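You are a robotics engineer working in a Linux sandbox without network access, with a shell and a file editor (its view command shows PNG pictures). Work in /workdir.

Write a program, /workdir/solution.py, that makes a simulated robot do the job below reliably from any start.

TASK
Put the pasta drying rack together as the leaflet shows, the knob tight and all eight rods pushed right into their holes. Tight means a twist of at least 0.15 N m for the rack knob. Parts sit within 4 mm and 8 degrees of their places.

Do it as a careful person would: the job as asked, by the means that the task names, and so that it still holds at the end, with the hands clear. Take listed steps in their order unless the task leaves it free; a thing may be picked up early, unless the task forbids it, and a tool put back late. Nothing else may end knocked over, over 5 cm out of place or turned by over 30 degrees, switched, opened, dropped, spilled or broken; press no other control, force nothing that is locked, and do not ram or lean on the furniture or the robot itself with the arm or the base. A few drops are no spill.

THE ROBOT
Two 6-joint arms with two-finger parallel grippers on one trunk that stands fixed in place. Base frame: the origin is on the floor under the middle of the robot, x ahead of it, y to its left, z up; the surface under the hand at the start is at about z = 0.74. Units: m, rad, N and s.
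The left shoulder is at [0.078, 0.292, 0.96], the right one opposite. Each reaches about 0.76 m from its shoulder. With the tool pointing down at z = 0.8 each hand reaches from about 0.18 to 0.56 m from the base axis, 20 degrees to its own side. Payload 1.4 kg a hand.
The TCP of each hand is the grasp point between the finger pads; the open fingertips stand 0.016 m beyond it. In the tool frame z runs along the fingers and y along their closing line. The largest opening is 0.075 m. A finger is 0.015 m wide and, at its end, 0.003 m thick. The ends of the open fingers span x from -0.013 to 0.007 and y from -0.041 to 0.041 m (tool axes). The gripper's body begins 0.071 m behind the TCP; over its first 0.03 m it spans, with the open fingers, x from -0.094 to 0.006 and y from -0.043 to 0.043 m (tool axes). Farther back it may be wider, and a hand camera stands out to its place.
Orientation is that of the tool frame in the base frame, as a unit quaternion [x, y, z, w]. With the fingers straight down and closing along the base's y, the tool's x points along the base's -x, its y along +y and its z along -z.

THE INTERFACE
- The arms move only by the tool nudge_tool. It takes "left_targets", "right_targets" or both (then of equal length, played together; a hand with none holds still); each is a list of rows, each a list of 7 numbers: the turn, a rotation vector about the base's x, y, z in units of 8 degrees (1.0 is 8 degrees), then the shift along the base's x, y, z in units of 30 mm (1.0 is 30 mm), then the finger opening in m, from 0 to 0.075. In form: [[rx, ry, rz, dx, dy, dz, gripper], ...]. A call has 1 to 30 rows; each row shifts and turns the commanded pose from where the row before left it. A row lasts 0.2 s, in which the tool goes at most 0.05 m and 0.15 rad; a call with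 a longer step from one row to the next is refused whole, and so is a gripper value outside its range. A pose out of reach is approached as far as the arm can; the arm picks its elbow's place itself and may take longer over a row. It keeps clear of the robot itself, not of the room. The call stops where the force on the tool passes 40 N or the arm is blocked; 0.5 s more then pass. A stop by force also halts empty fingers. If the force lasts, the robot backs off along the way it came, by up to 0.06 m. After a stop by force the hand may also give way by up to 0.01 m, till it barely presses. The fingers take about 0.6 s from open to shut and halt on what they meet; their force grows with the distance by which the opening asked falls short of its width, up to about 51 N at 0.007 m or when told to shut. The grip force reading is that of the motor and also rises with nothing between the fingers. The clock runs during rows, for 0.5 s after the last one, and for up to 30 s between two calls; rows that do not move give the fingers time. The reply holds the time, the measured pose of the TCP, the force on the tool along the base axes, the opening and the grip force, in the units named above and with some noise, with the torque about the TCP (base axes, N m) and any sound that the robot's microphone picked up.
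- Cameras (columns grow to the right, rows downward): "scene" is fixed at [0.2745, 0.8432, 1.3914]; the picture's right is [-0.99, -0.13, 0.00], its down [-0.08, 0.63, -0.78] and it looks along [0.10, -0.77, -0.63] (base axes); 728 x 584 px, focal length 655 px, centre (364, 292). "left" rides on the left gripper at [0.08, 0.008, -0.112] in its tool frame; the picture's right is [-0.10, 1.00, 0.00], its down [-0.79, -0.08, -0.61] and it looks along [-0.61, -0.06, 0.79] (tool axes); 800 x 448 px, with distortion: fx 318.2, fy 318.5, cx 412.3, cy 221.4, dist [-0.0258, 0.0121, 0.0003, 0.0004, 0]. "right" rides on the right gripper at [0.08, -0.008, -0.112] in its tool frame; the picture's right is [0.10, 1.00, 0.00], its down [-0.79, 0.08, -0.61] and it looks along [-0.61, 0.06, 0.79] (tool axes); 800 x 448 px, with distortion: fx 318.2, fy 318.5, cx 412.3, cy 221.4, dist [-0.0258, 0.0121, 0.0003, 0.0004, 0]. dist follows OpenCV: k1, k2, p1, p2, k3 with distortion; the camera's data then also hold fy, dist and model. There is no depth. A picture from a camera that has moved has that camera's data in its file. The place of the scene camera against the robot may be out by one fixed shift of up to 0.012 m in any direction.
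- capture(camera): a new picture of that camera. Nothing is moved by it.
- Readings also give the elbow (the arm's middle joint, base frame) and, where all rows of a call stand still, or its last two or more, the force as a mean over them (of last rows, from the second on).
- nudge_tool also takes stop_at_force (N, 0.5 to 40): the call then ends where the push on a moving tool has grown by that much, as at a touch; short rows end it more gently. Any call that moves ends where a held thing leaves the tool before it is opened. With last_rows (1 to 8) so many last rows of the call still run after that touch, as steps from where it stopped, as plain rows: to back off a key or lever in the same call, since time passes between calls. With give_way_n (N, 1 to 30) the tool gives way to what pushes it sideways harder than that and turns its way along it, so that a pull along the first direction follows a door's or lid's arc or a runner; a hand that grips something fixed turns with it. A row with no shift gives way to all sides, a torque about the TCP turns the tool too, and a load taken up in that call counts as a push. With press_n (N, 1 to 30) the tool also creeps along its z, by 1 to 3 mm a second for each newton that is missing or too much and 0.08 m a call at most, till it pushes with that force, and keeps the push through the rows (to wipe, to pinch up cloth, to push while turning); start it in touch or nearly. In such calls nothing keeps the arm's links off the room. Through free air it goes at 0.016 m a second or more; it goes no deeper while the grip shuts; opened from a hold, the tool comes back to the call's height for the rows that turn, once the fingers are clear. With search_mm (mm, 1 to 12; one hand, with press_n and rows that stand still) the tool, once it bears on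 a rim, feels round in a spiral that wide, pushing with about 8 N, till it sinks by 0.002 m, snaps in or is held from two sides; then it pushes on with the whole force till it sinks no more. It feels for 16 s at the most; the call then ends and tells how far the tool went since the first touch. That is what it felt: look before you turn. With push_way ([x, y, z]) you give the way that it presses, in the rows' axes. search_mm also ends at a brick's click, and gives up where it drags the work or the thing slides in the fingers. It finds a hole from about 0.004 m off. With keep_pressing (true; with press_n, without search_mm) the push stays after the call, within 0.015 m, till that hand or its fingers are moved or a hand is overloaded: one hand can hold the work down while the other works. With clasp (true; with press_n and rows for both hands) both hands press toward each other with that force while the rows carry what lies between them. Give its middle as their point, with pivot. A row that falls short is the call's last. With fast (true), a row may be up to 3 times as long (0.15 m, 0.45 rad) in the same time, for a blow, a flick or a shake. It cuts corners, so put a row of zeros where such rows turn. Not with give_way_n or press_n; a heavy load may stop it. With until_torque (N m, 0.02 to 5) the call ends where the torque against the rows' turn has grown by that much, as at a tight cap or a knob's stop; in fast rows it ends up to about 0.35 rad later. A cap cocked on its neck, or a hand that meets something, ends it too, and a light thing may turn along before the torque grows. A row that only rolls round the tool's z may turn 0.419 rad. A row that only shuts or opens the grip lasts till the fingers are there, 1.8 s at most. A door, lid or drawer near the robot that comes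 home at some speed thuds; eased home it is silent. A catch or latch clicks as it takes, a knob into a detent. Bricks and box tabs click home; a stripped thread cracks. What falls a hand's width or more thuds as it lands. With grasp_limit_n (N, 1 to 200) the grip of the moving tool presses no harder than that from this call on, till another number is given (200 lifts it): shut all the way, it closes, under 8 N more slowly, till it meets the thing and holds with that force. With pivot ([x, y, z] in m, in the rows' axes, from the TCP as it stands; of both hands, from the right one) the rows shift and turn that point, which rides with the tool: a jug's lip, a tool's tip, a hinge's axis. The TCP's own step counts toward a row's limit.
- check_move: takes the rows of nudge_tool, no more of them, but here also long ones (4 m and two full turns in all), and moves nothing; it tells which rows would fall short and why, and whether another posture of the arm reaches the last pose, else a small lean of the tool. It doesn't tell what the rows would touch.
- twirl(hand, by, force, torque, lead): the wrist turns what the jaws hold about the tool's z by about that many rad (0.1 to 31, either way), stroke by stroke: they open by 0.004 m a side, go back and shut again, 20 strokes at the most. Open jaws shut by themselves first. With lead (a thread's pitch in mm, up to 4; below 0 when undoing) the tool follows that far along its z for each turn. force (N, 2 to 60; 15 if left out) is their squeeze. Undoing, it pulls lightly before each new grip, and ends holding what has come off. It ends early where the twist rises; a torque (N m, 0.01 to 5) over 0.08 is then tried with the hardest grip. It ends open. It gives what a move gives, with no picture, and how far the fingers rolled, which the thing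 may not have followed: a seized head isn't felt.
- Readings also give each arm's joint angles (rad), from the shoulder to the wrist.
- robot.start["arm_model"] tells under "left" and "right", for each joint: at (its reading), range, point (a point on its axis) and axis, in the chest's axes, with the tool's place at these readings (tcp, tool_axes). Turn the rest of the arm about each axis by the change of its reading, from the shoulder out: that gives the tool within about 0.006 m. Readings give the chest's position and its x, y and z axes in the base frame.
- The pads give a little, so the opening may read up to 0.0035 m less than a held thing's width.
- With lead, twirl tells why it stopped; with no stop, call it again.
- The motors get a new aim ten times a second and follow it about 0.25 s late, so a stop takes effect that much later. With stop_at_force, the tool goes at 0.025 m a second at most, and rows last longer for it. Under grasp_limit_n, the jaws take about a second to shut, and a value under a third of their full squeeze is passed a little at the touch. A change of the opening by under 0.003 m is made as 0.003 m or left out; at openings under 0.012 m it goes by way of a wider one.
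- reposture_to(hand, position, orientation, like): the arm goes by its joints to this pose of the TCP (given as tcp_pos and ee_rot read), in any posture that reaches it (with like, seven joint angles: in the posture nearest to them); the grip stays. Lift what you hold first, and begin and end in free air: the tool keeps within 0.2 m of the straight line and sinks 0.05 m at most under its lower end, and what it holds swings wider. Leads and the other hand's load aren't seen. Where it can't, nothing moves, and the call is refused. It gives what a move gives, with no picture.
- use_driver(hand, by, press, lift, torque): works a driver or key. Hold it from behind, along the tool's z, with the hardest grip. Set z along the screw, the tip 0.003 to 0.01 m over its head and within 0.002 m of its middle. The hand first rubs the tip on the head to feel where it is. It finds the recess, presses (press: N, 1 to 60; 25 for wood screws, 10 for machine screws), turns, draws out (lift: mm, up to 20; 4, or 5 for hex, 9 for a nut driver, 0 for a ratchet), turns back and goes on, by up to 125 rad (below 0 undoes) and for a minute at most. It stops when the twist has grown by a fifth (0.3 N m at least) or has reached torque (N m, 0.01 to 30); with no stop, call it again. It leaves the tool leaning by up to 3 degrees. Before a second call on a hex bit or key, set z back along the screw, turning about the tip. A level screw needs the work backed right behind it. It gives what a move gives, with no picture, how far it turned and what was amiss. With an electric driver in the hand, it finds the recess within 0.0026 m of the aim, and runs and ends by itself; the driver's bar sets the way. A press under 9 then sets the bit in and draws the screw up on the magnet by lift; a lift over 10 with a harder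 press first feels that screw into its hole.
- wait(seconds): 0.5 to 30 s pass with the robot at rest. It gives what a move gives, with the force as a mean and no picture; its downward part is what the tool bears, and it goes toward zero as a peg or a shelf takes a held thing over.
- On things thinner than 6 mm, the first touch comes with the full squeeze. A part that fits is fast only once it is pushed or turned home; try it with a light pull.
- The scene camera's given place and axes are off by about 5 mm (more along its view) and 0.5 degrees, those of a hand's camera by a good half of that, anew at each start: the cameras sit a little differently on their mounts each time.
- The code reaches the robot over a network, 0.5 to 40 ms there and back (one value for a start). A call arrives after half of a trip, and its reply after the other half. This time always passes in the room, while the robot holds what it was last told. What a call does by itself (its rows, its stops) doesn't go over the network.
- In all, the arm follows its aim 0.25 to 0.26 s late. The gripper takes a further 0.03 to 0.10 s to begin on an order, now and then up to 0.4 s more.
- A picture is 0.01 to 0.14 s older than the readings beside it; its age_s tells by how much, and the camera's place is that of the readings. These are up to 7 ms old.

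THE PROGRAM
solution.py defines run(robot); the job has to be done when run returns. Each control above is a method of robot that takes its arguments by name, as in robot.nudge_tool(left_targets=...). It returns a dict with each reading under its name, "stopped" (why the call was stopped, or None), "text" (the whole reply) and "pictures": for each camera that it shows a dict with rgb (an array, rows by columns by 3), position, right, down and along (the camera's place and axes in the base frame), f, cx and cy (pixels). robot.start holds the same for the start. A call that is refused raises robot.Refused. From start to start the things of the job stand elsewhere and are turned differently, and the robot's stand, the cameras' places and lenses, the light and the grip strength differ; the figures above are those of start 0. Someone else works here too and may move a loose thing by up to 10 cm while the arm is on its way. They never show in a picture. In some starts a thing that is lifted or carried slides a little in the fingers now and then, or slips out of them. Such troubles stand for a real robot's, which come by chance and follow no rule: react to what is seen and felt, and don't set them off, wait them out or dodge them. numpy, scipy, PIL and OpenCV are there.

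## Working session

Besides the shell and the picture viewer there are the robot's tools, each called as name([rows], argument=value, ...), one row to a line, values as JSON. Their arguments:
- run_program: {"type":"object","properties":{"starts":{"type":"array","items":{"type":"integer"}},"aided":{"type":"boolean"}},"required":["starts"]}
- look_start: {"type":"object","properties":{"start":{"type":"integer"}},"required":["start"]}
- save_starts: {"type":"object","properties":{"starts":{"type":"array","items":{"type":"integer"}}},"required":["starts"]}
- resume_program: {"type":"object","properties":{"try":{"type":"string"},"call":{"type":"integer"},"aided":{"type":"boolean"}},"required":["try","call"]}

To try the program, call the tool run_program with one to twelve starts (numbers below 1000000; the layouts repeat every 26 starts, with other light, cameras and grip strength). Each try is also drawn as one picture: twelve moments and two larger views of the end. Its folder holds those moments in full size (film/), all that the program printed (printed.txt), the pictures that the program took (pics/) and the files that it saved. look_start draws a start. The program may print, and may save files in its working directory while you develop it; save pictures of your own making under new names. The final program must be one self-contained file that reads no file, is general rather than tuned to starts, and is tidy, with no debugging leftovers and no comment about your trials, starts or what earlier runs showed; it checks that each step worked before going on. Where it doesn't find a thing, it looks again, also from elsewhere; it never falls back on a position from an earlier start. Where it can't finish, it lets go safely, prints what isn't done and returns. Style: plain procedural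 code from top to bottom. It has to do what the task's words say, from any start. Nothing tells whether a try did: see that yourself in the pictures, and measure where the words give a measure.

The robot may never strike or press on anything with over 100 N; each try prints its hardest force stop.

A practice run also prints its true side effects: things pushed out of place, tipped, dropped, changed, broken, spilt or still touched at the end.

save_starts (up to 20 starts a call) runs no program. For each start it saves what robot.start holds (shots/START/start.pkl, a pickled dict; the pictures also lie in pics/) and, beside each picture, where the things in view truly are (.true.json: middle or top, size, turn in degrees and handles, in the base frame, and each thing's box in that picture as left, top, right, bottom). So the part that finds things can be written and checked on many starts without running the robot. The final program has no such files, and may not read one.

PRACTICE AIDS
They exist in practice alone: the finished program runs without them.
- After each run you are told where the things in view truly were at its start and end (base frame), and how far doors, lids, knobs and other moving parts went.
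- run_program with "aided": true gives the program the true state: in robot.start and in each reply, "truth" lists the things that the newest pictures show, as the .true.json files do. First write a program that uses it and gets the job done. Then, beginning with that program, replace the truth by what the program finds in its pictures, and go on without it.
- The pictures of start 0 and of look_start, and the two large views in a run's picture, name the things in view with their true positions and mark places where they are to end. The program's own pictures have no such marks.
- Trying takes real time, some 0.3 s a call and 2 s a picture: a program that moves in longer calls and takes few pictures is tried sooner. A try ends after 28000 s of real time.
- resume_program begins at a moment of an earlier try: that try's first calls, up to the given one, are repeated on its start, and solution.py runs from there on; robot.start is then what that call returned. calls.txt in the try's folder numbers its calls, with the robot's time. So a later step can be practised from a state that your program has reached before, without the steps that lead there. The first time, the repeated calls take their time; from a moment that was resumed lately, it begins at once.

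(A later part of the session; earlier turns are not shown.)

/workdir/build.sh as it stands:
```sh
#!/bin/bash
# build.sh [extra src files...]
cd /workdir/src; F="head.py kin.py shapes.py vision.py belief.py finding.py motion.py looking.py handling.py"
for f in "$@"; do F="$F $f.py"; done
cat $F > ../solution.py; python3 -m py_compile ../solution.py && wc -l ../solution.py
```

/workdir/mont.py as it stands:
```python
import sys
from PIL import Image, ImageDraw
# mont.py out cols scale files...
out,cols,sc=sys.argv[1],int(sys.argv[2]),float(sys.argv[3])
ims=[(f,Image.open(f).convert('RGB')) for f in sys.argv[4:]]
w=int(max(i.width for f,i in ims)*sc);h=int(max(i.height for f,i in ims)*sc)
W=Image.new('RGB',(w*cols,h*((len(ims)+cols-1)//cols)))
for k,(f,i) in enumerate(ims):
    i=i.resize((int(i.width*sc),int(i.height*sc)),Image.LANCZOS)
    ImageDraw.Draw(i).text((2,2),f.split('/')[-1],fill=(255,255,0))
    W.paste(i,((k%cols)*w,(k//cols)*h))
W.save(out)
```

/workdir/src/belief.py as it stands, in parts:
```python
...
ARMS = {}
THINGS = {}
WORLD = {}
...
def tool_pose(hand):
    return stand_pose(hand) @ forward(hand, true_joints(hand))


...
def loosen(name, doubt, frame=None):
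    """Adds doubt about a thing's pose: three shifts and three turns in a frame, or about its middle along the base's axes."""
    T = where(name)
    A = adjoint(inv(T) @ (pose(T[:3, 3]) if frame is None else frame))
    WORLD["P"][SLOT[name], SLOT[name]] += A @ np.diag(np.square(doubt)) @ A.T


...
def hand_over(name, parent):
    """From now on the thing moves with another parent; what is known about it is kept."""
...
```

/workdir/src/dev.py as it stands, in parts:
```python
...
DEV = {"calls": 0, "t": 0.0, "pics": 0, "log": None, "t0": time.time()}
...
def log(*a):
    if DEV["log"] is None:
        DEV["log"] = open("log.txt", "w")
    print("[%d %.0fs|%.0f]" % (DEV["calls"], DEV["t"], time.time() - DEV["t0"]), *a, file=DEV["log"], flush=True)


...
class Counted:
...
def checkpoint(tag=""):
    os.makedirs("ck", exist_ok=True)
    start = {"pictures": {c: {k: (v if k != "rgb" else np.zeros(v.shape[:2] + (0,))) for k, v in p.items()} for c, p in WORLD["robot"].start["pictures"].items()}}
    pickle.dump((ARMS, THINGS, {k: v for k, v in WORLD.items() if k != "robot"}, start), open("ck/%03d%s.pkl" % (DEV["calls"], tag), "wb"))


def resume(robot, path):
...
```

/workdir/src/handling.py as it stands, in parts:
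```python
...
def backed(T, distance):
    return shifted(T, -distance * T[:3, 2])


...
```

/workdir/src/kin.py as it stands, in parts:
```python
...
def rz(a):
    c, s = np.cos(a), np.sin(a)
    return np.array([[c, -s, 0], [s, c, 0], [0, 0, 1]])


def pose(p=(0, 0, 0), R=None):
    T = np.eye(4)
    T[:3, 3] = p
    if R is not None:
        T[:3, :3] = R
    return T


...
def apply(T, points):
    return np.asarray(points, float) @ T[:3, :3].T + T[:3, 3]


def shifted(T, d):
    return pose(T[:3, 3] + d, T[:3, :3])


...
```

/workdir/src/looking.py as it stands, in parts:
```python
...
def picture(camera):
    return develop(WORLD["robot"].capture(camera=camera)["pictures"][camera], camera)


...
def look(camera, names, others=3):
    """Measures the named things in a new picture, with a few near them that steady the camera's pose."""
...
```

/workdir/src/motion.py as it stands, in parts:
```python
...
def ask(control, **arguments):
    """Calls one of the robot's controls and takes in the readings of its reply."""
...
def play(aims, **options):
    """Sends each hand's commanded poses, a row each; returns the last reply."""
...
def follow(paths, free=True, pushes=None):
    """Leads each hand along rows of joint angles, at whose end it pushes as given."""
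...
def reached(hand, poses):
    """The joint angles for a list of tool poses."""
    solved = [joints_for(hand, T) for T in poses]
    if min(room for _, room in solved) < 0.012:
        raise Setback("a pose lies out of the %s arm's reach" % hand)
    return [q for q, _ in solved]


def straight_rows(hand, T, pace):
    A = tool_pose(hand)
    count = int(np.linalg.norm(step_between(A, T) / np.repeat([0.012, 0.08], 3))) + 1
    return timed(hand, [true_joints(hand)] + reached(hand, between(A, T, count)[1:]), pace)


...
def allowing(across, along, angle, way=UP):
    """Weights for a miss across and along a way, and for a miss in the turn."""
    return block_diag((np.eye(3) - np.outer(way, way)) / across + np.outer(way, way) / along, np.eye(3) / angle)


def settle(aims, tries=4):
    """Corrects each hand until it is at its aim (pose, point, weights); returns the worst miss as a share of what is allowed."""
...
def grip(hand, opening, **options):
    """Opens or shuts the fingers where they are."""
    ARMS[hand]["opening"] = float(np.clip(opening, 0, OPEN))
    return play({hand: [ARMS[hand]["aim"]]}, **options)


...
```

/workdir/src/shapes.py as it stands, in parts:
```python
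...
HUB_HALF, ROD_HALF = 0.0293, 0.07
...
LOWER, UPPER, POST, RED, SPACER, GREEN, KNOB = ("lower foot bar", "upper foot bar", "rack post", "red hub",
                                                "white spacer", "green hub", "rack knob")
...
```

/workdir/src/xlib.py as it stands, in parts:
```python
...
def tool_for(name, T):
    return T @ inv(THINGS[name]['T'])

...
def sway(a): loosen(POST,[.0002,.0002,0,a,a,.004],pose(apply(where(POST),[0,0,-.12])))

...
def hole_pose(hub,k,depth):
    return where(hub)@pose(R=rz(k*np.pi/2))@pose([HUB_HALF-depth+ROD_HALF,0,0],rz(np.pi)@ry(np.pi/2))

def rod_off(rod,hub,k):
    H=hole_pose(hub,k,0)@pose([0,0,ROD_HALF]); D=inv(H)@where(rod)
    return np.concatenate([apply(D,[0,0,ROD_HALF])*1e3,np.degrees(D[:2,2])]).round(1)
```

```bash
cd /workdir/runs/029_start0; ls . ov ck film | head -80; tail -30 log.txt
```

```text
.:
calls.txt
ck
film
film.png
log.txt
ov
pics
printed.txt
solution.py

ck:
504_m.pkl
505_m.pkl
513_m.pkl
514.pkl
516_m.pkl
523_m.pkl
525_m.pkl
527_m.pkl
532_m.pkl
534.pkl
534_m.pkl
536_m.pkl
538_m.pkl
539.pkl
539_m.pkl

film:
00_686s.png
01_686s.png
02_724s.png
03_724s.png
04_724s.png
05_764s.png
06_764s.png
07_768s.png
08_768s.png
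09_768s.png
10_768s.png
11_768s.png

ov:
504_left.jpg
505_right.jpg
513_right.jpg
516_left.jpg
523_left.jpg
525_left.jpg
527_right.jpg
532_right.jpg
534_right.jpg
536_left.jpg
538_right.jpg
539_scene.jpg
[505 712s|37] measure right 0.1s KN 0.71/0.9 GR 0.78/0.8 RE 0.97/0.6 SP 0.77/0.7 r5 0.78/0.4
[505 712s|37] [390.1  22.5 753.8] [-0.2 -0.  35. ] [390.4  23.  929.4] [  0.6   0.5 -57.6]
[505 712s|37] route left to [299. 419. 996.] 0.0s 51 gap 20
[513 726s|51] measure right 0.3s KN 0.60/4.1 GR 0.84/4.1 RE 0.88/4.0 SP 0.78/4.1 r8 0.86/0.7 r7 0.84/0.7 r6 0.85/0.8
[513 726s|51] [388.4  26.2 753.8] [-0.2  0.   6.3] [388.7  26.6 929.4] [  0.8   0.2 -86.3]
[513 726s|51] route right to [ 297. -420.  996.] 0.2s 70 gap 12
[514 733s|55] left inf drying rod 5 20 -15 -15 -0.003471761012293068
[514 733s|55] route left to [505. 386. 803.] 0.0s 42 gap 24
[516 738s|59] measure left 0.1s r5 0.91/1.1 r6 0.89/1.2 r7 0.86/1.2 r8 0.93/1.1
[520 742s|62] settle ['left'] [np.float64(4.6)] -> 4.5 in 2 [-2.7  1.2 -5.9]
[523 744s|65] measure left 0.2s r5 0.86/1.5 r6 0.88/0.6 r7 0.91/0.5 r8 0.90/0.5
[523 744s|65] in hand [-0.5  0.8  3.6] [ 0.  -0.1  0.2] 0.0087
[523 744s|65] route left to [377. 177. 930.] 0.2s 49 gap 19
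[525 751s|71] measure left 0.2s r5 0.93/0.1 RE 0.92/0.4 PO 0.57/0.4 LO 0.98/0.7 UP 0.98/0.7 r1 0.91/0.8
[525 751s|71] off [  1.9   1.2 -27.3   0.2  -0.4]
[525 751s|72] right 1.1581970387800729 drying rod 1 50 0 -15 0.0020103870159484723
[525 751s|72] route right to [ 469. -272.  790.] 0.0s 46 gap 21
[527 756s|78] measure right 0.1s r1 0.86/0.6 r2 0.70/0.4 r3 0.77/0.4 r4 0.70/0.5
[529 760s|81] settle ['right'] [np.float64(0.5)] -> 0.5 in 0 [-0.1  0.2  0.2]
[532 762s|85] measure right 0.3s r1 0.70/1.4 r2 0.75/0.3 r3 0.74/0.3 r4 0.60/0.3
[532 762s|85] in hand [ 1.1  0.5 -0.7] [-0.6  0.9 -1.7] 0.0085
[532 762s|85] route right to [ 395. -121.  925.] 0.0s 37 gap 25
[534 764s|89] measure right 0.1s r1 0.84/0.6 RE 0.91/0.7 PO 0.81/0.6 GR 0.68/0.7 SP 0.70/0.7 LO 0.96/0.6 UP 0.87/0.6
[534 764s|89] off [ -3.3  -0.5 -24.2  -0.8  -0.5]
[536 766s|92] measure left 0.1s r5 0.91/0.0 RE 0.85/0.4 PO 0.75/0.5 LO 0.98/0.7 UP 0.99/0.7
[536 766s|92] off [ 2.8  0.1 -4.2  0.2 -0.5]
[538 768s|95] measure right 0.1s r1 0.92/0.3 RE 0.90/0.2 PO 0.81/0.3 GR 0.68/0.2 SP 0.81/0.2 LO 0.97/0.4 UP 0.90/0.4
[538 768s|95] off [ 0.9 -0.6 -4.2 -0.3 -0.5]
[539 768s|96] measure scene 0.1s RE 0.96/0.5 PO 0.79/0.4 GR 0.95/0.5 r5 0.83/0.6 r8 0.89/0.2 r7 0.91/0.2 r6 0.90/0.2
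[539 768s|96] off [ 2.8  0.3 -4.   0.1 -0.5] [ 0.9 -0.6 -4.2 -0.3 -0.5]
```

```bash
cd /workdir/runs/029_start0; python3 /workdir/mont.py /workdir/tmp/m.png 2 0.5 ov/536_left.jpg ov/538_right.jpg ov/516_left.jpg ov/527_right.jpg
```

```text
(no output)
```

View /workdir/tmp/m.png

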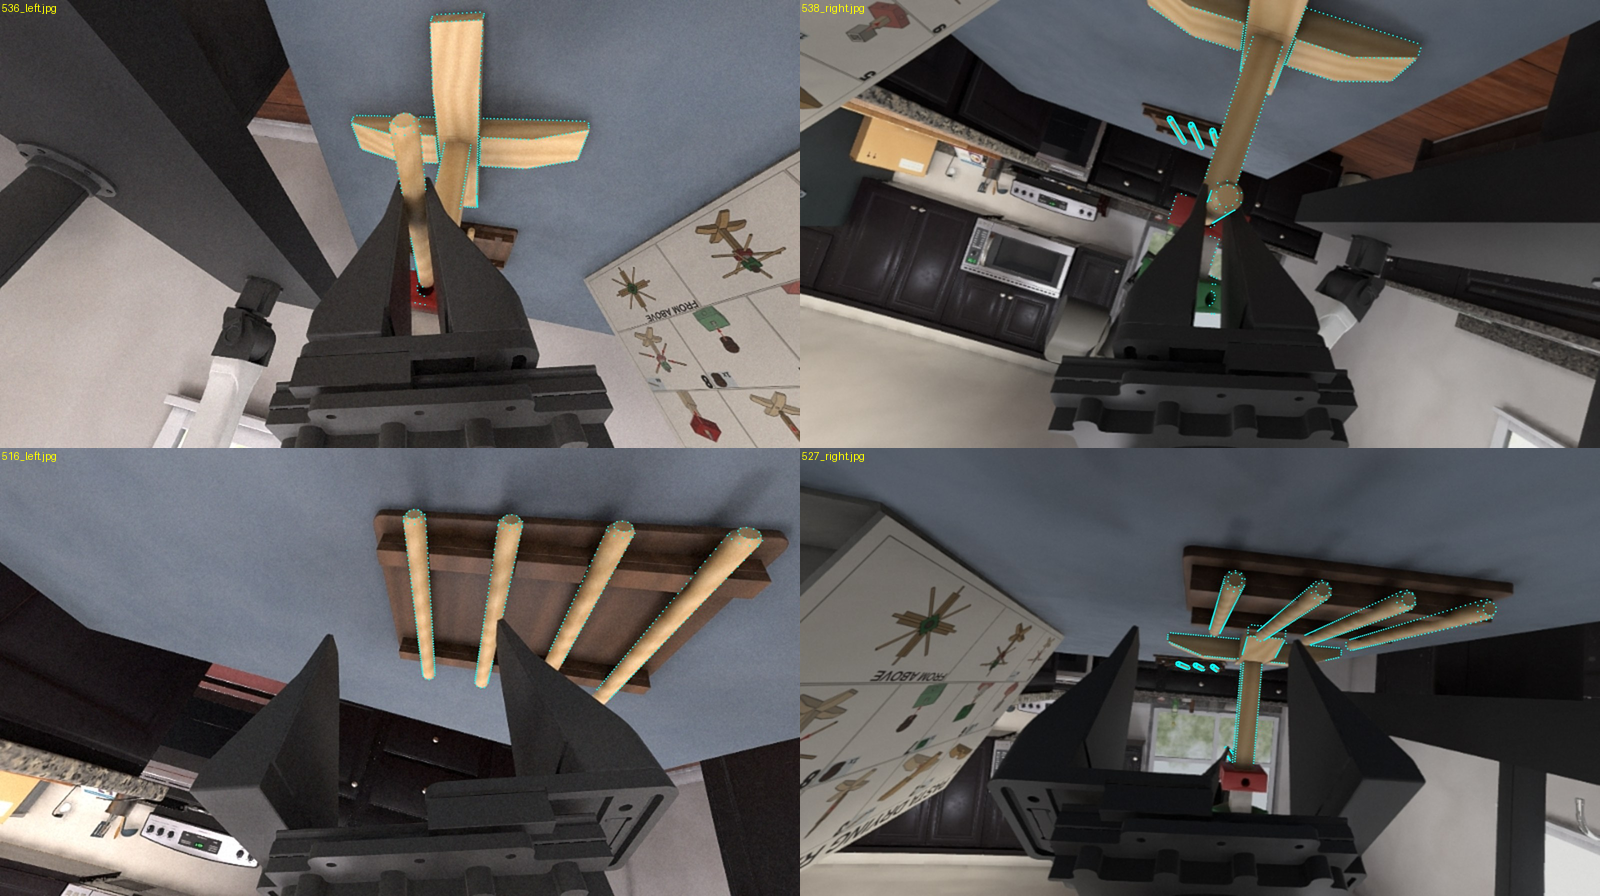

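```bash
cd /workdir/src; cat > x12.py <<'EOF'

def run(robot):
    robot=Counted(robot)
    resume(robot,'/workdir/runs/029_start0/ck/539.pkl')
    plan=WORLD['plan']
    def goal(hand,d):
        rod,k,s2=plan[hand]
        return tool_for(rod,hole_pose(RED,k,d)@pose(R=rz(np.radians(s2))))
    def offs(): return [rod_off(rod,RED,k) for rod,k,_ in plan.values()]
    for hand,(rod,k,s2) in plan.items():
        way=hole_pose(RED,k,0)[:3,2]
        settle({hand:(goal(hand,-0.003),apply(THINGS[rod]['T'],[0,0,ROD_HALF]),allowing(0.0007,0.002,0.015,way))})
    log(*offs())
    follow({h:straight_rows(h,goal(h,0.004),0.1) for h in plan},False); log('4',*offs())
    follow({h:straight_rows(h,goal(h,0.008),0.1) for h in plan},False); log('8',*offs())
    checkpoint()
    for F in (2,4,6,9,12,15,18,22,26,0):
        paths,pushes={},{}
        for hand,(rod,k,s2) in plan.items():
            way=hole_pose(RED,k,0)[:3,2]
            d=rod_off(rod,RED,k)[2]*1e-3
            paths[hand]=reached(hand,[goal(hand,d+0.001)])*3
            pushes[hand]=np.concatenate([F*way,np.zeros(3)])
        r=follow(paths,False,pushes)
        log('F',F,*offs(),r['left_wrist_force'],r['right_wrist_force'])
        picture('left'); picture('right')
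        if 'truth' in DEV: log([(t['name'][-3:],t['centre']) for t in DEV['truth'] if ('rod' in t['name'] and t['centre'][2]>.8) or 'red' in t['name']])
    checkpoint()
EOF
cd ..; ./build.sh dev xlib x12
```

```text
1879 ../solution.py
```

resume_program(try="029_start0", call=539, aided=true)

```text
start 0: the program ran to its end; ended at 791 s after 40 calls; force stops 0; side effects: pasta rod03 is still touched; pasta rod13 is still touched; picture: runs/030_start0/film.png
truly, at the start (base frame, m): lower foot bar middle [0.451, 0.032, 0.754], turned -89.0 degrees; upper foot bar middle [0.254, -0.001, 0.754], turned 103.0 degrees; rack post middle [0.493, 0.236, 0.753], turned -76.0 degrees; red hub middle [0.571, 0.059, 0.752], turned -180.0 degrees; white spacer middle [0.557, -0.266, 0.757], turned 160.0 degrees; green hub middle [0.369, 0.117, 0.752], turned 152.0 degrees; drying rod middle [0.384, 0.4, 0.759], turned -77.0 degrees; drying rod middle [0.425, 0.41, 0.759], turned -77.0 degrees; drying rod middle [0.466, 0.42, 0.759], turned -77.0 degrees; drying rod middle [0.507, 0.429, 0.759], turned -77.0 degrees; drying rod middle [0.336, -0.217, 0.759], turned -86.0 degrees; drying rod middle [0.378, -0.214, 0.759], turned -86.0 degrees; drying rod middle [0.421, -0.211, 0.759], turned -86.0 degrees; drying rod middle [0.463, -0.209, 0.759], turned -86.0 degrees; rack knob middle [0.573, -0.055, 0.756], turned -94.0 degrees; rod rest middle [0.4, -0.213, 0.75], turned -86.0 degrees
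truly, at the end (base frame, m): lower foot bar middle [0.39, 0.026, 0.754], turned -172.0 degrees; upper foot bar middle [0.39, 0.027, 0.754], turned 98.0 degrees; rack post middle [0.386, 0.03, 0.877], turned -172.0 degrees; red hub middle [0.385, 0.032, 0.931], turned 96.0 degrees; white spacer middle [0.384, 0.033, 0.96], turned -174.0 degrees; green hub middle [0.383, 0.034, 0.988], turned -129.0 degrees; drying rod middle [0.384, 0.401, 0.759], turned -77.0 degrees; drying rod middle [0.425, 0.41, 0.759], turned -77.0 degrees; drying rod middle [0.466, 0.42, 0.759], turned -77.0 degrees; drying rod middle [0.376, 0.112, 0.926], turned 96.0 degrees; drying rod middle [0.337, -0.217, 0.759], turned -86.0 degrees; drying rod middle [0.379, -0.214, 0.759], turned -86.0 degrees; drying rod middle [0.421, -0.211, 0.759], turned -86.0 degrees; drying rod middle [0.391, -0.048, 0.93], turned -86.0 degrees; rack knob middle [0.382, 0.035, 1.016], turned -119.0 degrees; rod rest middle [0.4, -0.213, 0.75], turned -86.0 degrees
```

```bash
cd /workdir/runs/030_start0; cat log.txt | cut -c1-330; ls pics | grep png | tr '\n' ' '
```

```text
[543 771s|71] settle ['left'] [np.float64(4.1)] -> 2.0 in 4 [ 1.2  0.7 -0.5]
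[547 774s|75] settle ['right'] [np.float64(1.8)] -> 1.1 in 4 [ 0.3 -0.1  0.6]
[547 774s|75] [-0.7 -1.6 -2.5 -0.3  0.1] [ 0.6  0.3 -2.8 -0.2  0.4]
[548 775s|77] 4 [ 0.5 -1.5  1.1  0.1  0.1] [-0.1  1.4  3.8 -0.2  0.5]
[549 777s|79] 8 [-0.  -0.5  6.8  0.1  0.2] [0.3 0.6 7.6 0.  0. ]
[550 778s|82] F 2 [-1.5  0.8 12.6 -0.5 -0.5] [ 0.2  0.3 11.5 -0.   0.3] [-1.4, 0.9, 0.2] [-0.8, -0.5, -0.5]
[552 778s|85] [('hub', [0.383, 0.017, 0.93]), ('rod', [0.376, 0.108, 0.931]), ('rod', [0.389, -0.063, 0.929])]
[553 779s|88] F 4 [-1.5 -1.8 19.1 -0.7 -0.4] [-0.7  2.7 16.7 -0.2  0.5] [2.5, 1.4, 1.1] [0.5, -2.3, -1.0]
[555 779s|90] [('hub', [0.38, 0.022, 0.93]), ('rod', [0.374, 0.102, 0.93]), ('rod', [0.386, -0.059, 0.929])]
[556 781s|92] F 6 [-1.  -0.2 19.5 -0.3  0.3] [-0.1  0.6 17.7 -0.1 -0.1] [-2.2, 8.3, -0.6] [-2.7, -7.4, -1.0]
[558 781s|94] [('hub', [0.383, 0.022, 0.93]), ('rod', [0.376, 0.102, 0.93]), ('rod', [0.388, -0.058, 0.929])]
[559 782s|98] F 9 [-0.8  0.4 19.1 -0.1  0.3] [-0.2 -0.1 18.4 -0.2 -0.3] [-4.7, 12.2, -1.4] [-1.2, -10.9, 0.4]
[561 782s|100] [('hub', [0.383, 0.022, 0.93]), ('rod', [0.376, 0.103, 0.93]), ('rod', [0.388, -0.058, 0.929])]
[562 784s|102] F 12 [-0.5  1.2 19.1 -0.   0.5] [-0.1 -1.7 19.1 -0.2 -0.5] [-2.2, 12.7, -0.2] [-0.6, -14.3, 0.5]
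[564 784s|104] [('hub', [0.385, 0.023, 0.93]), ('rod', [0.378, 0.103, 0.93]), ('rod', [0.39, -0.058, 0.929])]
[565 785s|107] F 15 [-0.4  1.8 19.  -0.1  0.5] [-0.7 -2.5 19.7 -0.2 -0.7] [-0.2, 16.4, 1.2] [-0.3, -16.7, -0.6]
[567 785s|109] [('hub', [0.386, 0.023, 0.93]), ('rod', [0.378, 0.103, 0.93]), ('rod', [0.39, -0.058, 0.929])]
[568 786s|111] F 18 [ 2.3  2.4 18.4  0.3  0.6] [-0.7 -5.2 21.4 -0.5 -1.4] [-3.4, 20.0, 1.4] [-0.2, -19.9, 2.1]
[570 786s|113] [('hub', [0.388, 0.024, 0.93]), ('rod', [0.379, 0.104, 0.928]), ('rod', [0.392, -0.057, 0.929])]
[571 788s|116] F 22 [ 5.7  4.3 18.4  0.5  1.7] [-0.8 -9.2 23.8 -1.  -1.7] [-3.5, 24.8, 2.4] [-6.5, -25.8, 1.3]
[573 788s|117] [('hub', [0.391, 0.026, 0.93]), ('rod', [0.381, 0.105, 0.926]), ('rod', [0.396, -0.054, 0.929])]
[574 789s|120] F 26 [ 7.8 12.5 21.3 -0.   3. ] [ -1.2 -19.   29.6  -1.7  -2.2] [2.0, 27.1, 4.9] [-5.5, -31.5, 0.5]
[576 789s|122] [('hub', [0.4, 0.031, 0.931]), ('rod', [0.388, 0.111, 0.924]), ('rod', [0.405, -0.049, 0.928])]
[577 791s|126] F 0 [ 6.4  1.4 19.5  0.3  0.4] [-1.  -3.5 27.3  0.2 -0.5] [-4.7, 2.5, -3.7] [2.3, -0.9, 0.4]
[579 791s|128] [('hub', [0.385, 0.032, 0.931]), ('rod', [0.376, 0.112, 0.926]), ('rod', [0.391, -0.048, 0.93])]
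601_scene.png 613_left.png 614_right.png 616_left.png 617_right.png 619_left.png 620_right.png 622_left.png 623_right.png 625_left.png 626_right.png 628_left.png 629_right.png 631_left.png 632_right.png 634_left.png 635_right.png 637_left.png 638_right.png 640_left.png 641_right.png 
```

```bash
cd /workdir/src; cat > x12.py <<'EOF'

def run(robot):
    robot=Counted(robot)
    resume(robot,'/workdir/runs/030_start0/ck/549.pkl')
    plan=WORLD['plan']
    def goal(hand,d):
        rod,k,s2=plan[hand]
        return tool_for(rod,hole_pose(RED,k,d)@pose(R=rz(np.radians(s2))))
    def offs(): return [rod_off(rod,RED,k) for rod,k,_ in plan.values()]
    for F in (1,2,3,4,0,-1,-2,-3,-4,-6):
        paths,pushes={},{}
        for hand,(rod,k,s2) in plan.items():
            way=hole_pose(RED,k,0)[:3,2]
            d=rod_off(rod,RED,k)[2]*1e-3
            paths[hand]=reached(hand,[goal(hand,d+0.001*np.sign(F))])*3
            pushes[hand]=np.concatenate([F*way,np.zeros(3)])
        r=follow(paths,False,pushes)
        log('F',F,*offs(),r['left_wrist_force'],r['right_wrist_force'])
        picture('scene')
        if 'truth' in DEV: 
            tr=[t for t in DEV['truth'] if ('rod' in t['name'] and t['centre'][2]>.8) or 'red' in t['name']]
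            log([(t['name'][-3:],t['centre']) for t in tr],[round(1e3*(.0993-np.linalg.norm(np.subtract(t['centre'],tr[0]['centre']))),1) for t in tr[1:]])
    log(DEV['truth'][-3:])
    checkpoint()
EOF
cd ..; ./build.sh dev xlib x12
```

```text
1875 ../solution.py
```

resume_program(try="030_start0", call=549, aided=true)

```text
start 0: the program ran to its end; ended at 790 s after 20 calls; force stops 0; side effects: pasta rod03 is still touched; pasta rod13 is still touched; picture: runs/031_start0/film.png
truly, at the start (base frame, m): lower foot bar middle [0.451, 0.032, 0.754], turned -89.0 degrees; upper foot bar middle [0.254, -0.001, 0.754], turned 103.0 degrees; rack post middle [0.493, 0.236, 0.753], turned -76.0 degrees; red hub middle [0.571, 0.059, 0.752], turned -180.0 degrees; white spacer middle [0.557, -0.266, 0.757], turned 160.0 degrees; green hub middle [0.369, 0.117, 0.752], turned 152.0 degrees; drying rod middle [0.384, 0.4, 0.759], turned -77.0 degrees; drying rod middle [0.425, 0.41, 0.759], turned -77.0 degrees; drying rod middle [0.466, 0.42, 0.759], turned -77.0 degrees; drying rod middle [0.507, 0.429, 0.759], turned -77.0 degrees; drying rod middle [0.336, -0.217, 0.759], turned -86.0 degrees; drying rod middle [0.378, -0.214, 0.759], turned -86.0 degrees; drying rod middle [0.421, -0.211, 0.759], turned -86.0 degrees; drying rod middle [0.463, -0.209, 0.759], turned -86.0 degrees; rack knob middle [0.573, -0.055, 0.756], turned -94.0 degrees; rod rest middle [0.4, -0.213, 0.75], turned -86.0 degrees
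truly, at the end (base frame, m): lower foot bar middle [0.382, 0.023, 0.754], turned -173.0 degrees; upper foot bar middle [0.382, 0.023, 0.754], turned 97.0 degrees; rack post middle [0.386, 0.018, 0.877], turned -173.0 degrees; red hub middle [0.388, 0.016, 0.931], turned 96.0 degrees; white spacer middle [0.389, 0.014, 0.959], turned -174.0 degrees; green hub middle [0.39, 0.013, 0.988], turned -130.0 degrees; drying rod middle [0.384, 0.401, 0.759], turned -77.0 degrees; drying rod middle [0.425, 0.41, 0.759], turned -77.0 degrees; drying rod middle [0.466, 0.42, 0.759], turned -77.0 degrees; drying rod middle [0.371, 0.158, 0.926], turned 96.0 degrees; drying rod middle [0.337, -0.217, 0.759], turned -86.0 degrees; drying rod middle [0.379, -0.214, 0.759], turned -86.0 degrees; drying rod middle [0.421, -0.211, 0.759], turned -86.0 degrees; drying rod middle [0.393, -0.075, 0.929], turned -87.0 degrees; rack knob middle [0.391, 0.012, 1.016], turned -119.0 degrees; rod rest middle [0.4, -0.213, 0.75], turned -86.0 degrees
```

```bash
cd /workdir/runs/031_start0; cat log.txt | cut -c1-730
```

```text
[550 778s|16] F 1 [-0.4 -0.   8.9 -0.1 -0.1] [ 0.6  0.1 10.5  0.1  0.1] [-0.3, 1.7, 1.2] [-2.4, -1.9, -0.3]
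[551 778s|17] [('hub', [0.383, 0.016, 0.93]), ('rod', [0.374, 0.113, 0.93]), ('rod', [0.389, -0.065, 0.929])] [np.float64(1.9), np.float64(18.1)]
[552 779s|20] F 2 [-0.7 -0.   8.9  0.1  0.1] [ 0.2  0.1 11.7  0.1 -0.1] [-1.8, 3.0, 0.9] [1.9, -3.2, -0.3]
[553 779s|21] [('hub', [0.383, 0.017, 0.93]), ('rod', [0.374, 0.113, 0.931]), ('rod', [0.389, -0.064, 0.929])] [np.float64(2.9), np.float64(18.1)]
[554 781s|24] F 3 [-0.5 -1.   8.3  0.2  0.1] [ 0.4  0.1 12.1  0.1 -0.1] [0.7, 3.8, 2.2] [1.0, -3.9, 0.8]
[555 781s|25] [('hub', [0.383, 0.017, 0.93]), ('rod', [0.374, 0.113, 0.931]), ('rod', [0.389, -0.063, 0.929])] [np.float64(2.9), np.float64(19.1)]
[556 782s|28] F 4 [-2.2 -0.8 17.1 -1.5 -0.6] [-0.5  2.3 18.7 -0.5  0.8] [2.2, 1.4, 0.6] [-1.4, -2.4, -0.3]
[557 782s|29] [('hub', [0.381, 0.024, 0.93]), ('rod', [0.376, 0.104, 0.93]), ('rod', [0.387, -0.057, 0.929])] [np.float64(19.1), np.float64(18.1)]
[558 783s|31] F 0 [-2.3  2.  17.2 -0.6  0.2] [-0.5 -0.4 19.1 -0.2 -0.1] [2.7, 1.1, 2.2] [1.0, -1.7, -0.8]
[559 783s|32] [('hub', [0.383, 0.024, 0.93]), ('rod', [0.377, 0.105, 0.931]), ('rod', [0.388, -0.056, 0.929])] [np.float64(18.1), np.float64(19.1)]
[560 784s|35] F -1 [-1.9  1.7 15.  -0.1  0.5] [-0.7 -0.4 17.5  0.4 -0.1] [1.1, 0.1, 1.2] [2.2, -0.2, -0.5]
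[561 784s|36] [('hub', [0.383, 0.024, 0.93]), ('rod', [0.376, 0.107, 0.931]), ('rod', [0.388, -0.057, 0.93])] [np.float64(16.0), np.float64(18.1)]
[562 786s|38] F -2 [-1.5  0.3 13.7 -0.2  0.2] [ 0.6  0.1 16.6 -0.   0.3] [2.2, -1.4, 2.4] [-3.3, 0.2, 0.9]
[563 786s|39] [('hub', [0.382, 0.025, 0.93]), ('rod', [0.375, 0.108, 0.931]), ('rod', [0.389, -0.058, 0.929])] [np.float64(16.0), np.float64(16.0)]
[564 787s|42] F -3 [0.1 1.  8.8 0.3 0.3] [-0.1 -0.3 13.7  0.1 -0.1] [0.0, -0.8, 3.3] [-0.7, 1.0, 0.0]
[565 787s|43] [('hub', [0.383, 0.024, 0.93]), ('rod', [0.375, 0.113, 0.93]), ('rod', [0.389, -0.061, 0.929])] [np.float64(9.9), np.float64(14.1)]
[566 788s|46] F -4 [ 4.5  1.3 -8.   2.7  1. ] [ 0.3 -4.7  6.7  0.6 -0.9] [2.8, -0.5, 0.0] [2.3, 1.1, 2.2]
[567 788s|47] [('hub', [0.387, 0.018, 0.93]), ('rod', [0.374, 0.131, 0.929]), ('rod', [0.393, -0.068, 0.929])] [np.float64(-14.4), np.float64(13.1)]
[568 790s|50] F -6 [  9.4   0.9 -34.5   4.8   1.3] [ 1.5 -5.1 -0.8  0.7 -1. ] [2.0, -0.8, 0.0] [-1.0, 0.7, 3.1]
[569 790s|52] [('hub', [0.388, 0.016, 0.931]), ('rod', [0.371, 0.158, 0.926]), ('rod', [0.393, -0.075, 0.929])] [np.float64(-43.8), np.float64(8.1)]
[569 790s|52] [{'name': 'drying rod', 'centre': [0.393, -0.075, 0.929], 'size': [0.14, 0.01, 0.01], 'yaw': -87.0, 'tilt': 8, 'foot_top_z': [0.923, 0.935]}, {'name': 'rack knob', 'centre': [0.391, 0.012, 1.016], 'size': [0.032, 0.031, 0.032], 'yaw': -119.0, 'tilt': 3, 'foot_top_z': [0.999, 1.033]}, {'name': 'rod rest', 'centre': [0.4, -0.213, 0.75], 'size': [0.12, 0.18, 0.02], 'yaw': -86.0, 'tilt': 0, 'foot_top_z': [0.74, 0.76]}]
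```

```bash
cd /workdir/src; cat > x12.py <<'EOF'

def run(robot):
    robot=Counted(robot)
    resume(robot,'/workdir/runs/030_start0/ck/579.pkl')
    plan=WORLD['plan']
    def goal(hand,d):
        rod,k,s2=plan[hand]
        return tool_for(rod,hole_pose(RED,k,d)@pose(R=rz(np.radians(s2))))
    def offs(): return [rod_off(rod,RED,k) for rod,k,_ in plan.values()]
    def truth():
        tr=[t for t in DEV['truth'] if ('rod' in t['name'] and t['centre'][2]>.8) or 'red' in t['name']]
        log([(t['name'][-3:],t['centre'],t.get('foot_top_z')) for t in tr],[round(1e3*float(.0993-np.linalg.norm(np.subtract(t['centre'],tr[0]['centre']))),1) for t in tr[1:]])
    loosen(LOWER,[.004,.004,0,0,0,.03]); sway(.015)
    for hand,(rod,k,s2) in plan.items(): loosen(rod,[.001,.0002,.001,.003,.03,.003],tool_pose(hand))
    for hand,(rod,k,s2) in plan.items(): look(hand,[rod,RED,POST,LOWER,UPPER]); log(*offs())
    look('scene',[RED,POST,GREEN,LOWER,UPPER]+[p[0] for p in plan.values()]); log(*offs()); truth()
    for F in (0,-1,-2,-3,2,6,0):
        paths,pushes={},{}
        for hand,(rod,k,s2) in plan.items():
            way=hole_pose(RED,k,0)[:3,2]
            d=rod_off(rod,RED,k)[2]*1e-3
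            paths[hand]=reached(hand,[goal(hand,d+0.001*np.sign(F))])*3
            pushes[hand]=np.concatenate([F*way,np.zeros(3)])
        r=follow(paths,False,pushes)
        log('F',F,*offs(),r['left_wrist_force'],r['right_wrist_force'])
        picture('scene'); truth()
    for hand,(rod,k,s2) in plan.items():
        grip(hand,0.03); hand_over(rod,RED)
    picture('scene'); truth()
    follow({h:straight_rows(h,backed(tool_pose(h),0.05),0.4) for h in plan})
    sway(.015)
    for hand,(rod,k,s2) in plan.items(): loosen(rod,[.001,.003,.001,.04,.04,.04],hole_pose(RED,k,0.01)@pose([0,0,ROD_HALF]))
    for hand,(rod,k,s2) in plan.items(): look(hand,[rod,RED,POST]); log(*offs())
    look('scene',[RED,POST,GREEN,LOWER,UPPER]+[p[0] for p in plan.values()]); log(*offs()); truth()
    checkpoint()
    ask('wait',seconds=30); picture('scene'); truth()
EOF
cd ..; ./build.sh dev xlib x12
```

```text
1887 ../solution.py
```

resume_program(try="030_start0", call=579, aided=true)

```text
start 0: the program crashed; ended at 803 s after 20 calls; force stops 0; side effects: none; picture: runs/032_start0/film.png
truly, at the start (base frame, m): lower foot bar middle [0.451, 0.032, 0.754], turned -89.0 degrees; upper foot bar middle [0.254, -0.001, 0.754], turned 103.0 degrees; rack post middle [0.493, 0.236, 0.753], turned -76.0 degrees; red hub middle [0.571, 0.059, 0.752], turned -180.0 degrees; white spacer middle [0.557, -0.266, 0.757], turned 160.0 degrees; green hub middle [0.369, 0.117, 0.752], turned 152.0 degrees; drying rod middle [0.384, 0.4, 0.759], turned -77.0 degrees; drying rod middle [0.425, 0.41, 0.759], turned -77.0 degrees; drying rod middle [0.466, 0.42, 0.759], turned -77.0 degrees; drying rod middle [0.507, 0.429, 0.759], turned -77.0 degrees; drying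 rod middle [0.336, -0.217, 0.759], turned -86.0 degrees; drying rod middle [0.378, -0.214, 0.759], turned -86.0 degrees; drying rod middle [0.421, -0.211, 0.759], turned -86.0 degrees; drying rod middle [0.463, -0.209, 0.759], turned -86.0 degrees; rack knob middle [0.573, -0.055, 0.756], turned -94.0 degrees; rod rest middle [0.4, -0.213, 0.75], turned -86.0 degrees
truly, at the end (base frame, m): lower foot bar middle [0.39, 0.028, 0.754], turned -173.0 degrees; upper foot bar middle [0.39, 0.028, 0.754], turned 98.0 degrees; rack post middle [0.389, 0.027, 0.876], turned -172.0 degrees; red hub middle [0.389, 0.028, 0.93], turned 96.0 degrees; white spacer middle [0.389, 0.027, 0.959], turned -174.0 degrees; green hub middle [0.389, 0.028, 0.988], turned -129.0 degrees; drying rod middle [0.384, 0.401, 0.759], turned -77.0 degrees; drying rod middle [0.425, 0.41, 0.759], turned -77.0 degrees; drying rod middle [0.466, 0.42, 0.759], turned -77.0 degrees; drying rod middle [0.374, 0.122, 0.765], turned 96.0 degrees; drying rod middle [0.337, -0.217, 0.759], turned -86.0 degrees; drying rod middle [0.379, -0.214, 0.759], turned -86.0 degrees; drying rod middle [0.421, -0.211, 0.759], turned -86.0 degrees; drying rod middle [0.396, -0.054, 0.926], turned -86.0 degrees; rack knob middle [0.389, 0.027, 1.016], turned -119.0 degrees; rod rest middle [0.4, -0.213, 0.75], turned -86.0 degrees
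Traceback (most recent call last):
  File "solution.py", line 1881, in run
    follow({h:straight_rows(h,backed(tool_pose(h),0.05),0.4) for h in plan})
              ~~~~~~~~~~~~~^^^^^^^^^^^^^^^^^^^^^^^^^^^^^^^^^
  File "solution.py", line 1197, in straight_rows
    return timed(hand, [true_joints(hand)] + reached(hand, between(A, T, count)[1:]), pace)
                                             ~~~~~~~^^^^^^^^^^^^^^^^^^^^^^^^^^^^^^^^
  File "solution.py", line 1190, in reached
    raise Setback("a pose lies out of the %s arm's reach" % hand)
<run_path>.Setback: a pose lies out of the left arm's reach
```

```bash
cd /workdir/runs/032_start0; cat log.txt | cut -c1-330; ls ov
```

```text
[580 0s|49] measure left 0.3s r5 0.60/0.0 RE 0.76/5.4 PO 0.78/6.1 LO 0.94/9.0 UP 0.94/9.0
[580 0s|49] [ 6.3 -2.1 23.7  1.2 -0.3] [-1.  -0.3 23.  -0.7 -1.1]
[581 0s|51] measure right 0.4s r1 0.89/0.2 RE 0.40/1.6 PO 0.53/1.7 LO 0.97/2.0 UP 0.89/2.0 SP 0.83/1.5 GR 0.44/1.5 r8 0.88/1.5
[581 0s|52] [ 6.5 -2.3 24.3  1.3 -0.3] [-1.4 -0.4 21.4 -1.2 -1.2]
[582 0s|54] measure scene 0.3s RE 0.93/0.8 PO 0.80/0.5 GR 0.96/1.0 LO 0.98/0.2 UP 0.97/0.2 r5 0.54/0.3 r8 0.90/0.3 r7 0.93/0.3 r6 0.91/0.3
[582 0s|54] [ 6.6 -2.3 25.1  1.6 -0.3] [-1.4 -0.4 20.6 -1.5 -1.2]
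[582 0s|54] [('hub', [0.385, 0.032, 0.931], [0.917, 0.944]), ('rod', [0.376, 0.112, 0.926], [0.917, 0.936]), ('rod', [0.39, -0.048, 0.93], [0.923, 0.937])] [18.6, 19.1]
[583 794s|58] F 0 [ 6.9 -1.1 24.9  0.8 -0.3] [-1.  -0.7 19.   0.1 -0.2] [2.9, -2.4, -2.2] [-2.1, -0.7, -1.2]
[584 794s|59] [('hub', [0.385, 0.032, 0.931], [0.917, 0.944]), ('rod', [0.377, 0.112, 0.925], [0.915, 0.936]), ('rod', [0.392, -0.05, 0.932], [0.926, 0.938])] [18.7, 17.0]
[585 795s|62] F -1 [ 6.7 -0.1 21.7  0.8 -0.1] [-0.9 -1.1 19.2 -0.1  0.2] [1.1, -1.3, -2.4] [0.9, 0.2, 0.1]
[586 795s|63] [('hub', [0.386, 0.035, 0.931], [0.917, 0.944]), ('rod', [0.378, 0.115, 0.926], [0.915, 0.936]), ('rod', [0.393, -0.049, 0.932], [0.926, 0.938])] [18.7, 15.0]
[587 796s|66] F -2 [ 6.3 -1.4 13.9  1.4  0.4] [-0.5 -1.2 16.5  0.  -0.1] [-1.3, -0.9, -0.1] [-1.5, -0.2, 0.2]
[588 796s|67] [('hub', [0.385, 0.033, 0.93], [0.917, 0.944]), ('rod', [0.375, 0.123, 0.926], [0.917, 0.935]), ('rod', [0.392, -0.052, 0.931], [0.925, 0.937])] [8.7, 14.0]
[589 798s|70] F -3 [3.3 2.1 1.9 1.8 0.7] [ 0.8 -3.4  9.4  0.5 -0.8] [2.9, -1.4, 1.1] [0.8, 1.5, 0.5]
[590 798s|71] [('hub', [0.39, 0.025, 0.93], [0.918, 0.943]), ('rod', [0.377, 0.136, 0.93], [0.921, 0.938]), ('rod', [0.395, -0.06, 0.93], [0.924, 0.937])] [-12.5, 14.2]
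[591 799s|74] F 2 [-3.9  2.9  8.1 -1.5  0. ] [-0.2  0.9 11.1 -0.   0.2] [1.0, 1.1, -1.1] [0.9, 0.2, -1.2]
[592 799s|75] [('hub', [0.386, 0.028, 0.93], [0.917, 0.943]), ('rod', [0.38, 0.13, 0.933], [0.92, 0.946]), ('rod', [0.392, -0.059, 0.931], [0.925, 0.937])] [-2.9, 12.1]
[593 800s|78] F 6 [-5.   1.6 12.8 -1.5  0. ] [-0.3  0.9 13.8 -0.3  0.2] [-2.8, 6.8, 0.4] [-0.9, -5.2, -1.0]
[594 800s|79] [('hub', [0.385, 0.025, 0.93], [0.917, 0.944]), ('rod', [0.379, 0.124, 0.934], [0.921, 0.947]), ('rod', [0.392, -0.056, 0.93], [0.924, 0.936])] [0.0, 18.0]
[595 801s|83] F 0 [-1.7  2.5 13.2 -0.4  0.2] [-0.7 -0.7 13.1 -0.1 -0. ] [-2.4, 2.3, -1.0] [-0.6, -0.7, -1.7]
[596 801s|84] [('hub', [0.386, 0.025, 0.93], [0.917, 0.943]), ('rod', [0.378, 0.124, 0.932], [0.92, 0.943]), ('rod', [0.393, -0.056, 0.931], [0.924, 0.937])] [-0.0, 18.0]
[597 802s|86] TEXT nudge_tool heard: thud
[599 803s|89] [('hub', [0.389, 0.028, 0.93], [0.918, 0.942]), ('rod', [0.396, -0.054, 0.926], [0.915, 0.937])] [16.9]
580_left.jpg
581_right.jpg
582_scene.jpg
```

```bash
cd /workdir/src; cat > x12.py <<'EOF'

def run(robot):
    robot=Counted(robot)
    resume(robot,'/workdir/runs/030_start0/ck/549.pkl')
    plan=WORLD['plan']
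    def goal(hand,d):
        rod,k,s2=plan[hand]
        return tool_for(rod,hole_pose(RED,k,d)@pose(R=rz(np.radians(s2))))
    def offs(): return [rod_off(rod,RED,k) for rod,k,_ in plan.values()]
    def truth():
        tr=[t for t in DEV['truth'] if ('rod' in t['name'] and t['centre'][2]>.8) or 'red' in t['name']]
        log([(t['name'][-3:],t['centre'],t.get('foot_top_z')) for t in tr],[round(1e3*float(.0993-np.linalg.norm(np.subtract(t['centre'],tr[0]['centre']))),1) for t in tr[1:]])
    for F in (2,4,6,9,12,5,2):
        paths,pushes={},{}
        for hand,(rod,k,s2) in plan.items():
            way=hole_pose(RED,k,0)[:3,2]
            d=rod_off(rod,RED,k)[2]*1e-3
            paths[hand]=reached(hand,[goal(hand,d+0.001*np.sign(F))])*3
            pushes[hand]=np.concatenate([F*way,np.zeros(3)])
        r=follow(paths,False,pushes)
        log('F',F,*offs(),r['left_wrist_force'],r['right_wrist_force'])
    picture('scene'); truth()
    for hand,(rod,k,s2) in plan.items():
        ARMS[hand]['opening']=0.03; hand_over(rod,RED)
    play({h:[ARMS[h]['aim']] for h in plan})
    picture('scene'); truth()
    follow({h:straight_rows(h,shifted(backed(tool_pose(h),0.03),-0.02*hole_pose(RED,plan[h][1],0)[:3,2]),0.4) for h in plan})
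    sway(.015)
    for hand,(rod,k,s2) in plan.items(): loosen(rod,[.001,.003,.001,.06,.06,.06],hole_pose(RED,k,0.01)@pose([0,0,ROD_HALF]))
    for hand,(rod,k,s2) in plan.items(): look(hand,[rod,RED,POST]); log(*offs())
    look('scene',[RED,POST,GREEN,LOWER,UPPER]+[p[0] for p in plan.values()]); log(*offs()); truth()
    checkpoint()
    ask('wait',seconds=30); picture('scene'); truth()
EOF
cd ..; ./build.sh dev xlib x12; ls start0/pics; cat start0/pics/000_scene.json | head -50
```

```text
1884 ../solution.py
000_left.json
000_left.png
000_right.json
000_right.png
000_scene.json
000_scene.png
{"position": [0.2745, 0.8432, 1.3914], "right": [-0.9921, -0.1251, 0.0], "down": [-0.0791, 0.627, -0.775], "along": [0.097, -0.7689, -0.6319], "f": 655.4, "cx": 364.0, "cy": 292.0, "age_s": 0.051}
```

resume_program(try="030_start0", call=549, aided=true)

```text
start 0: the program crashed; ended at 786 s after 10 calls; force stops 0; side effects: none; picture: runs/033_start0/film.png
truly, at the start (base frame, m): lower foot bar middle [0.451, 0.032, 0.754], turned -89.0 degrees; upper foot bar middle [0.254, -0.001, 0.754], turned 103.0 degrees; rack post middle [0.493, 0.236, 0.753], turned -76.0 degrees; red hub middle [0.571, 0.059, 0.752], turned -180.0 degrees; white spacer middle [0.557, -0.266, 0.757], turned 160.0 degrees; green hub middle [0.369, 0.117, 0.752], turned 152.0 degrees; drying rod middle [0.384, 0.4, 0.759], turned -77.0 degrees; drying rod middle [0.425, 0.41, 0.759], turned -77.0 degrees; drying rod middle [0.466, 0.42, 0.759], turned -77.0 degrees; drying rod middle [0.507, 0.429, 0.759], turned -77.0 degrees; drying rod middle [0.336, -0.217, 0.759], turned -86.0 degrees; drying rod middle [0.378, -0.214, 0.759], turned -86.0 degrees; drying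 rod middle [0.421, -0.211, 0.759], turned -86.0 degrees; drying rod middle [0.463, -0.209, 0.759], turned -86.0 degrees; rack knob middle [0.573, -0.055, 0.756], turned -94.0 degrees; rod rest middle [0.4, -0.213, 0.75], turned -86.0 degrees
truly, at the end (base frame, m): lower foot bar middle [0.382, 0.023, 0.754], turned -173.0 degrees; upper foot bar middle [0.382, 0.023, 0.754], turned 98.0 degrees; rack post middle [0.382, 0.023, 0.876], turned -174.0 degrees; red hub middle [0.382, 0.023, 0.93], turned 95.0 degrees; white spacer middle [0.382, 0.023, 0.959], turned -175.0 degrees; green hub middle [0.382, 0.023, 0.988], turned -131.0 degrees; drying rod middle [0.384, 0.401, 0.759], turned -77.0 degrees; drying rod middle [0.425, 0.41, 0.759], turned -77.0 degrees; drying rod middle [0.466, 0.42, 0.759], turned -77.0 degrees; drying rod middle [0.375, 0.103, 0.927], turned 95.0 degrees; drying rod middle [0.337, -0.217, 0.759], turned -86.0 degrees; drying rod middle [0.379, -0.214, 0.759], turned -86.0 degrees; drying rod middle [0.421, -0.211, 0.759], turned -86.0 degrees; drying rod middle [0.387, -0.058, 0.926], turned -87.0 degrees; rack knob middle [0.382, 0.023, 1.016], turned -120.0 degrees; rod rest middle [0.4, -0.213, 0.75], turned -86.0 degrees
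Traceback (most recent call last):
  File "solution.py", line 1878, in run
    follow({h:straight_rows(h,shifted(backed(tool_pose(h),0.03),-0.02*hole_pose(RED,plan[h][1],0)[:3,2]),0.4) for h in plan})
              ~~~~~~~~~~~~~^^^^^^^^^^^^^^^^^^^^^^^^^^^^^^^^^^^^^^^^^^^^^^^^^^^^^^^^^^^^^^^^^^^^^^^^^^^^^^^^^^
  File "solution.py", line 1197, in straight_rows
    return timed(hand, [true_joints(hand)] + reached(hand, between(A, T, count)[1:]), pace)
                                             ~~~~~~~^^^^^^^^^^^^^^^^^^^^^^^^^^^^^^^^
  File "solution.py", line 1190, in reached
    raise Setback("a pose lies out of the %s arm's reach" % hand)
<run_path>.Setback: a pose lies out of the left arm's reach
```

```bash
cd /workdir/runs/033_start0; cat log.txt | cut -c1-330; ls ov
```

```text
[550 778s|7] F 2 [-1.7  0.8 12.6 -0.5 -0.5] [ 0.2  0.3 11.8 -0.   0.3] [-2.0, 1.6, 0.3] [-1.4, -1.0, -0.2]
[551 779s|10] F 4 [-1.  -2.3 19.  -0.7 -0.4] [-0.5  3.3 16.8 -0.2  0.6] [-2.2, 3.5, -1.1] [0.5, -3.2, -1.0]
[552 780s|13] F 6 [-1.2  0.2 19.3 -0.2  0.3] [-0.2  0.9 17.8 -0.2 -0.1] [0.9, 7.0, 0.2] [-2.4, -6.4, -0.3]
[553 782s|16] F 9 [-1.2  0.5 19.  -0.1  0.4] [-0.5 -0.2 18.6 -0.3 -0.3] [4.6, 8.0, 1.4] [1.2, -9.3, 1.1]
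[554 783s|20] F 12 [-0.4  1.8 18.6  0.1  0.3] [-0.5 -2.6 19.7 -0.3 -0.6] [0.9, 12.8, 1.0] [-0.9, -15.4, -0.4]
[555 784s|23] F 5 [-0.1  1.9 18.8 -0.1  0.1] [-0.5 -1.5 19.2 -0.2 -0.3] [-3.6, 6.3, -2.0] [2.7, -5.8, -0.1]
[556 785s|26] F 2 [-0.5  0.2 18.2  0.1  0.2] [-0.1  0.6 18.8  0.1 -0. ] [1.9, 2.0, -0.6] [3.0, -2.5, 0.0]
[557 785s|27] [('hub', [0.382, 0.024, 0.93], [0.918, 0.942]), ('rod', [0.375, 0.104, 0.93], [0.925, 0.936]), ('rod', [0.388, -0.057, 0.929], [0.922, 0.936])] [19.0, 18.1]
[559 786s|30] [('hub', [0.382, 0.023, 0.93], [0.918, 0.942]), ('rod', [0.375, 0.103, 0.927], [0.919, 0.936]), ('rod', [0.387, -0.058, 0.926], [0.915, 0.937])] [18.9, 18.0]ls: cannot access 'ov': No such file or directory
```

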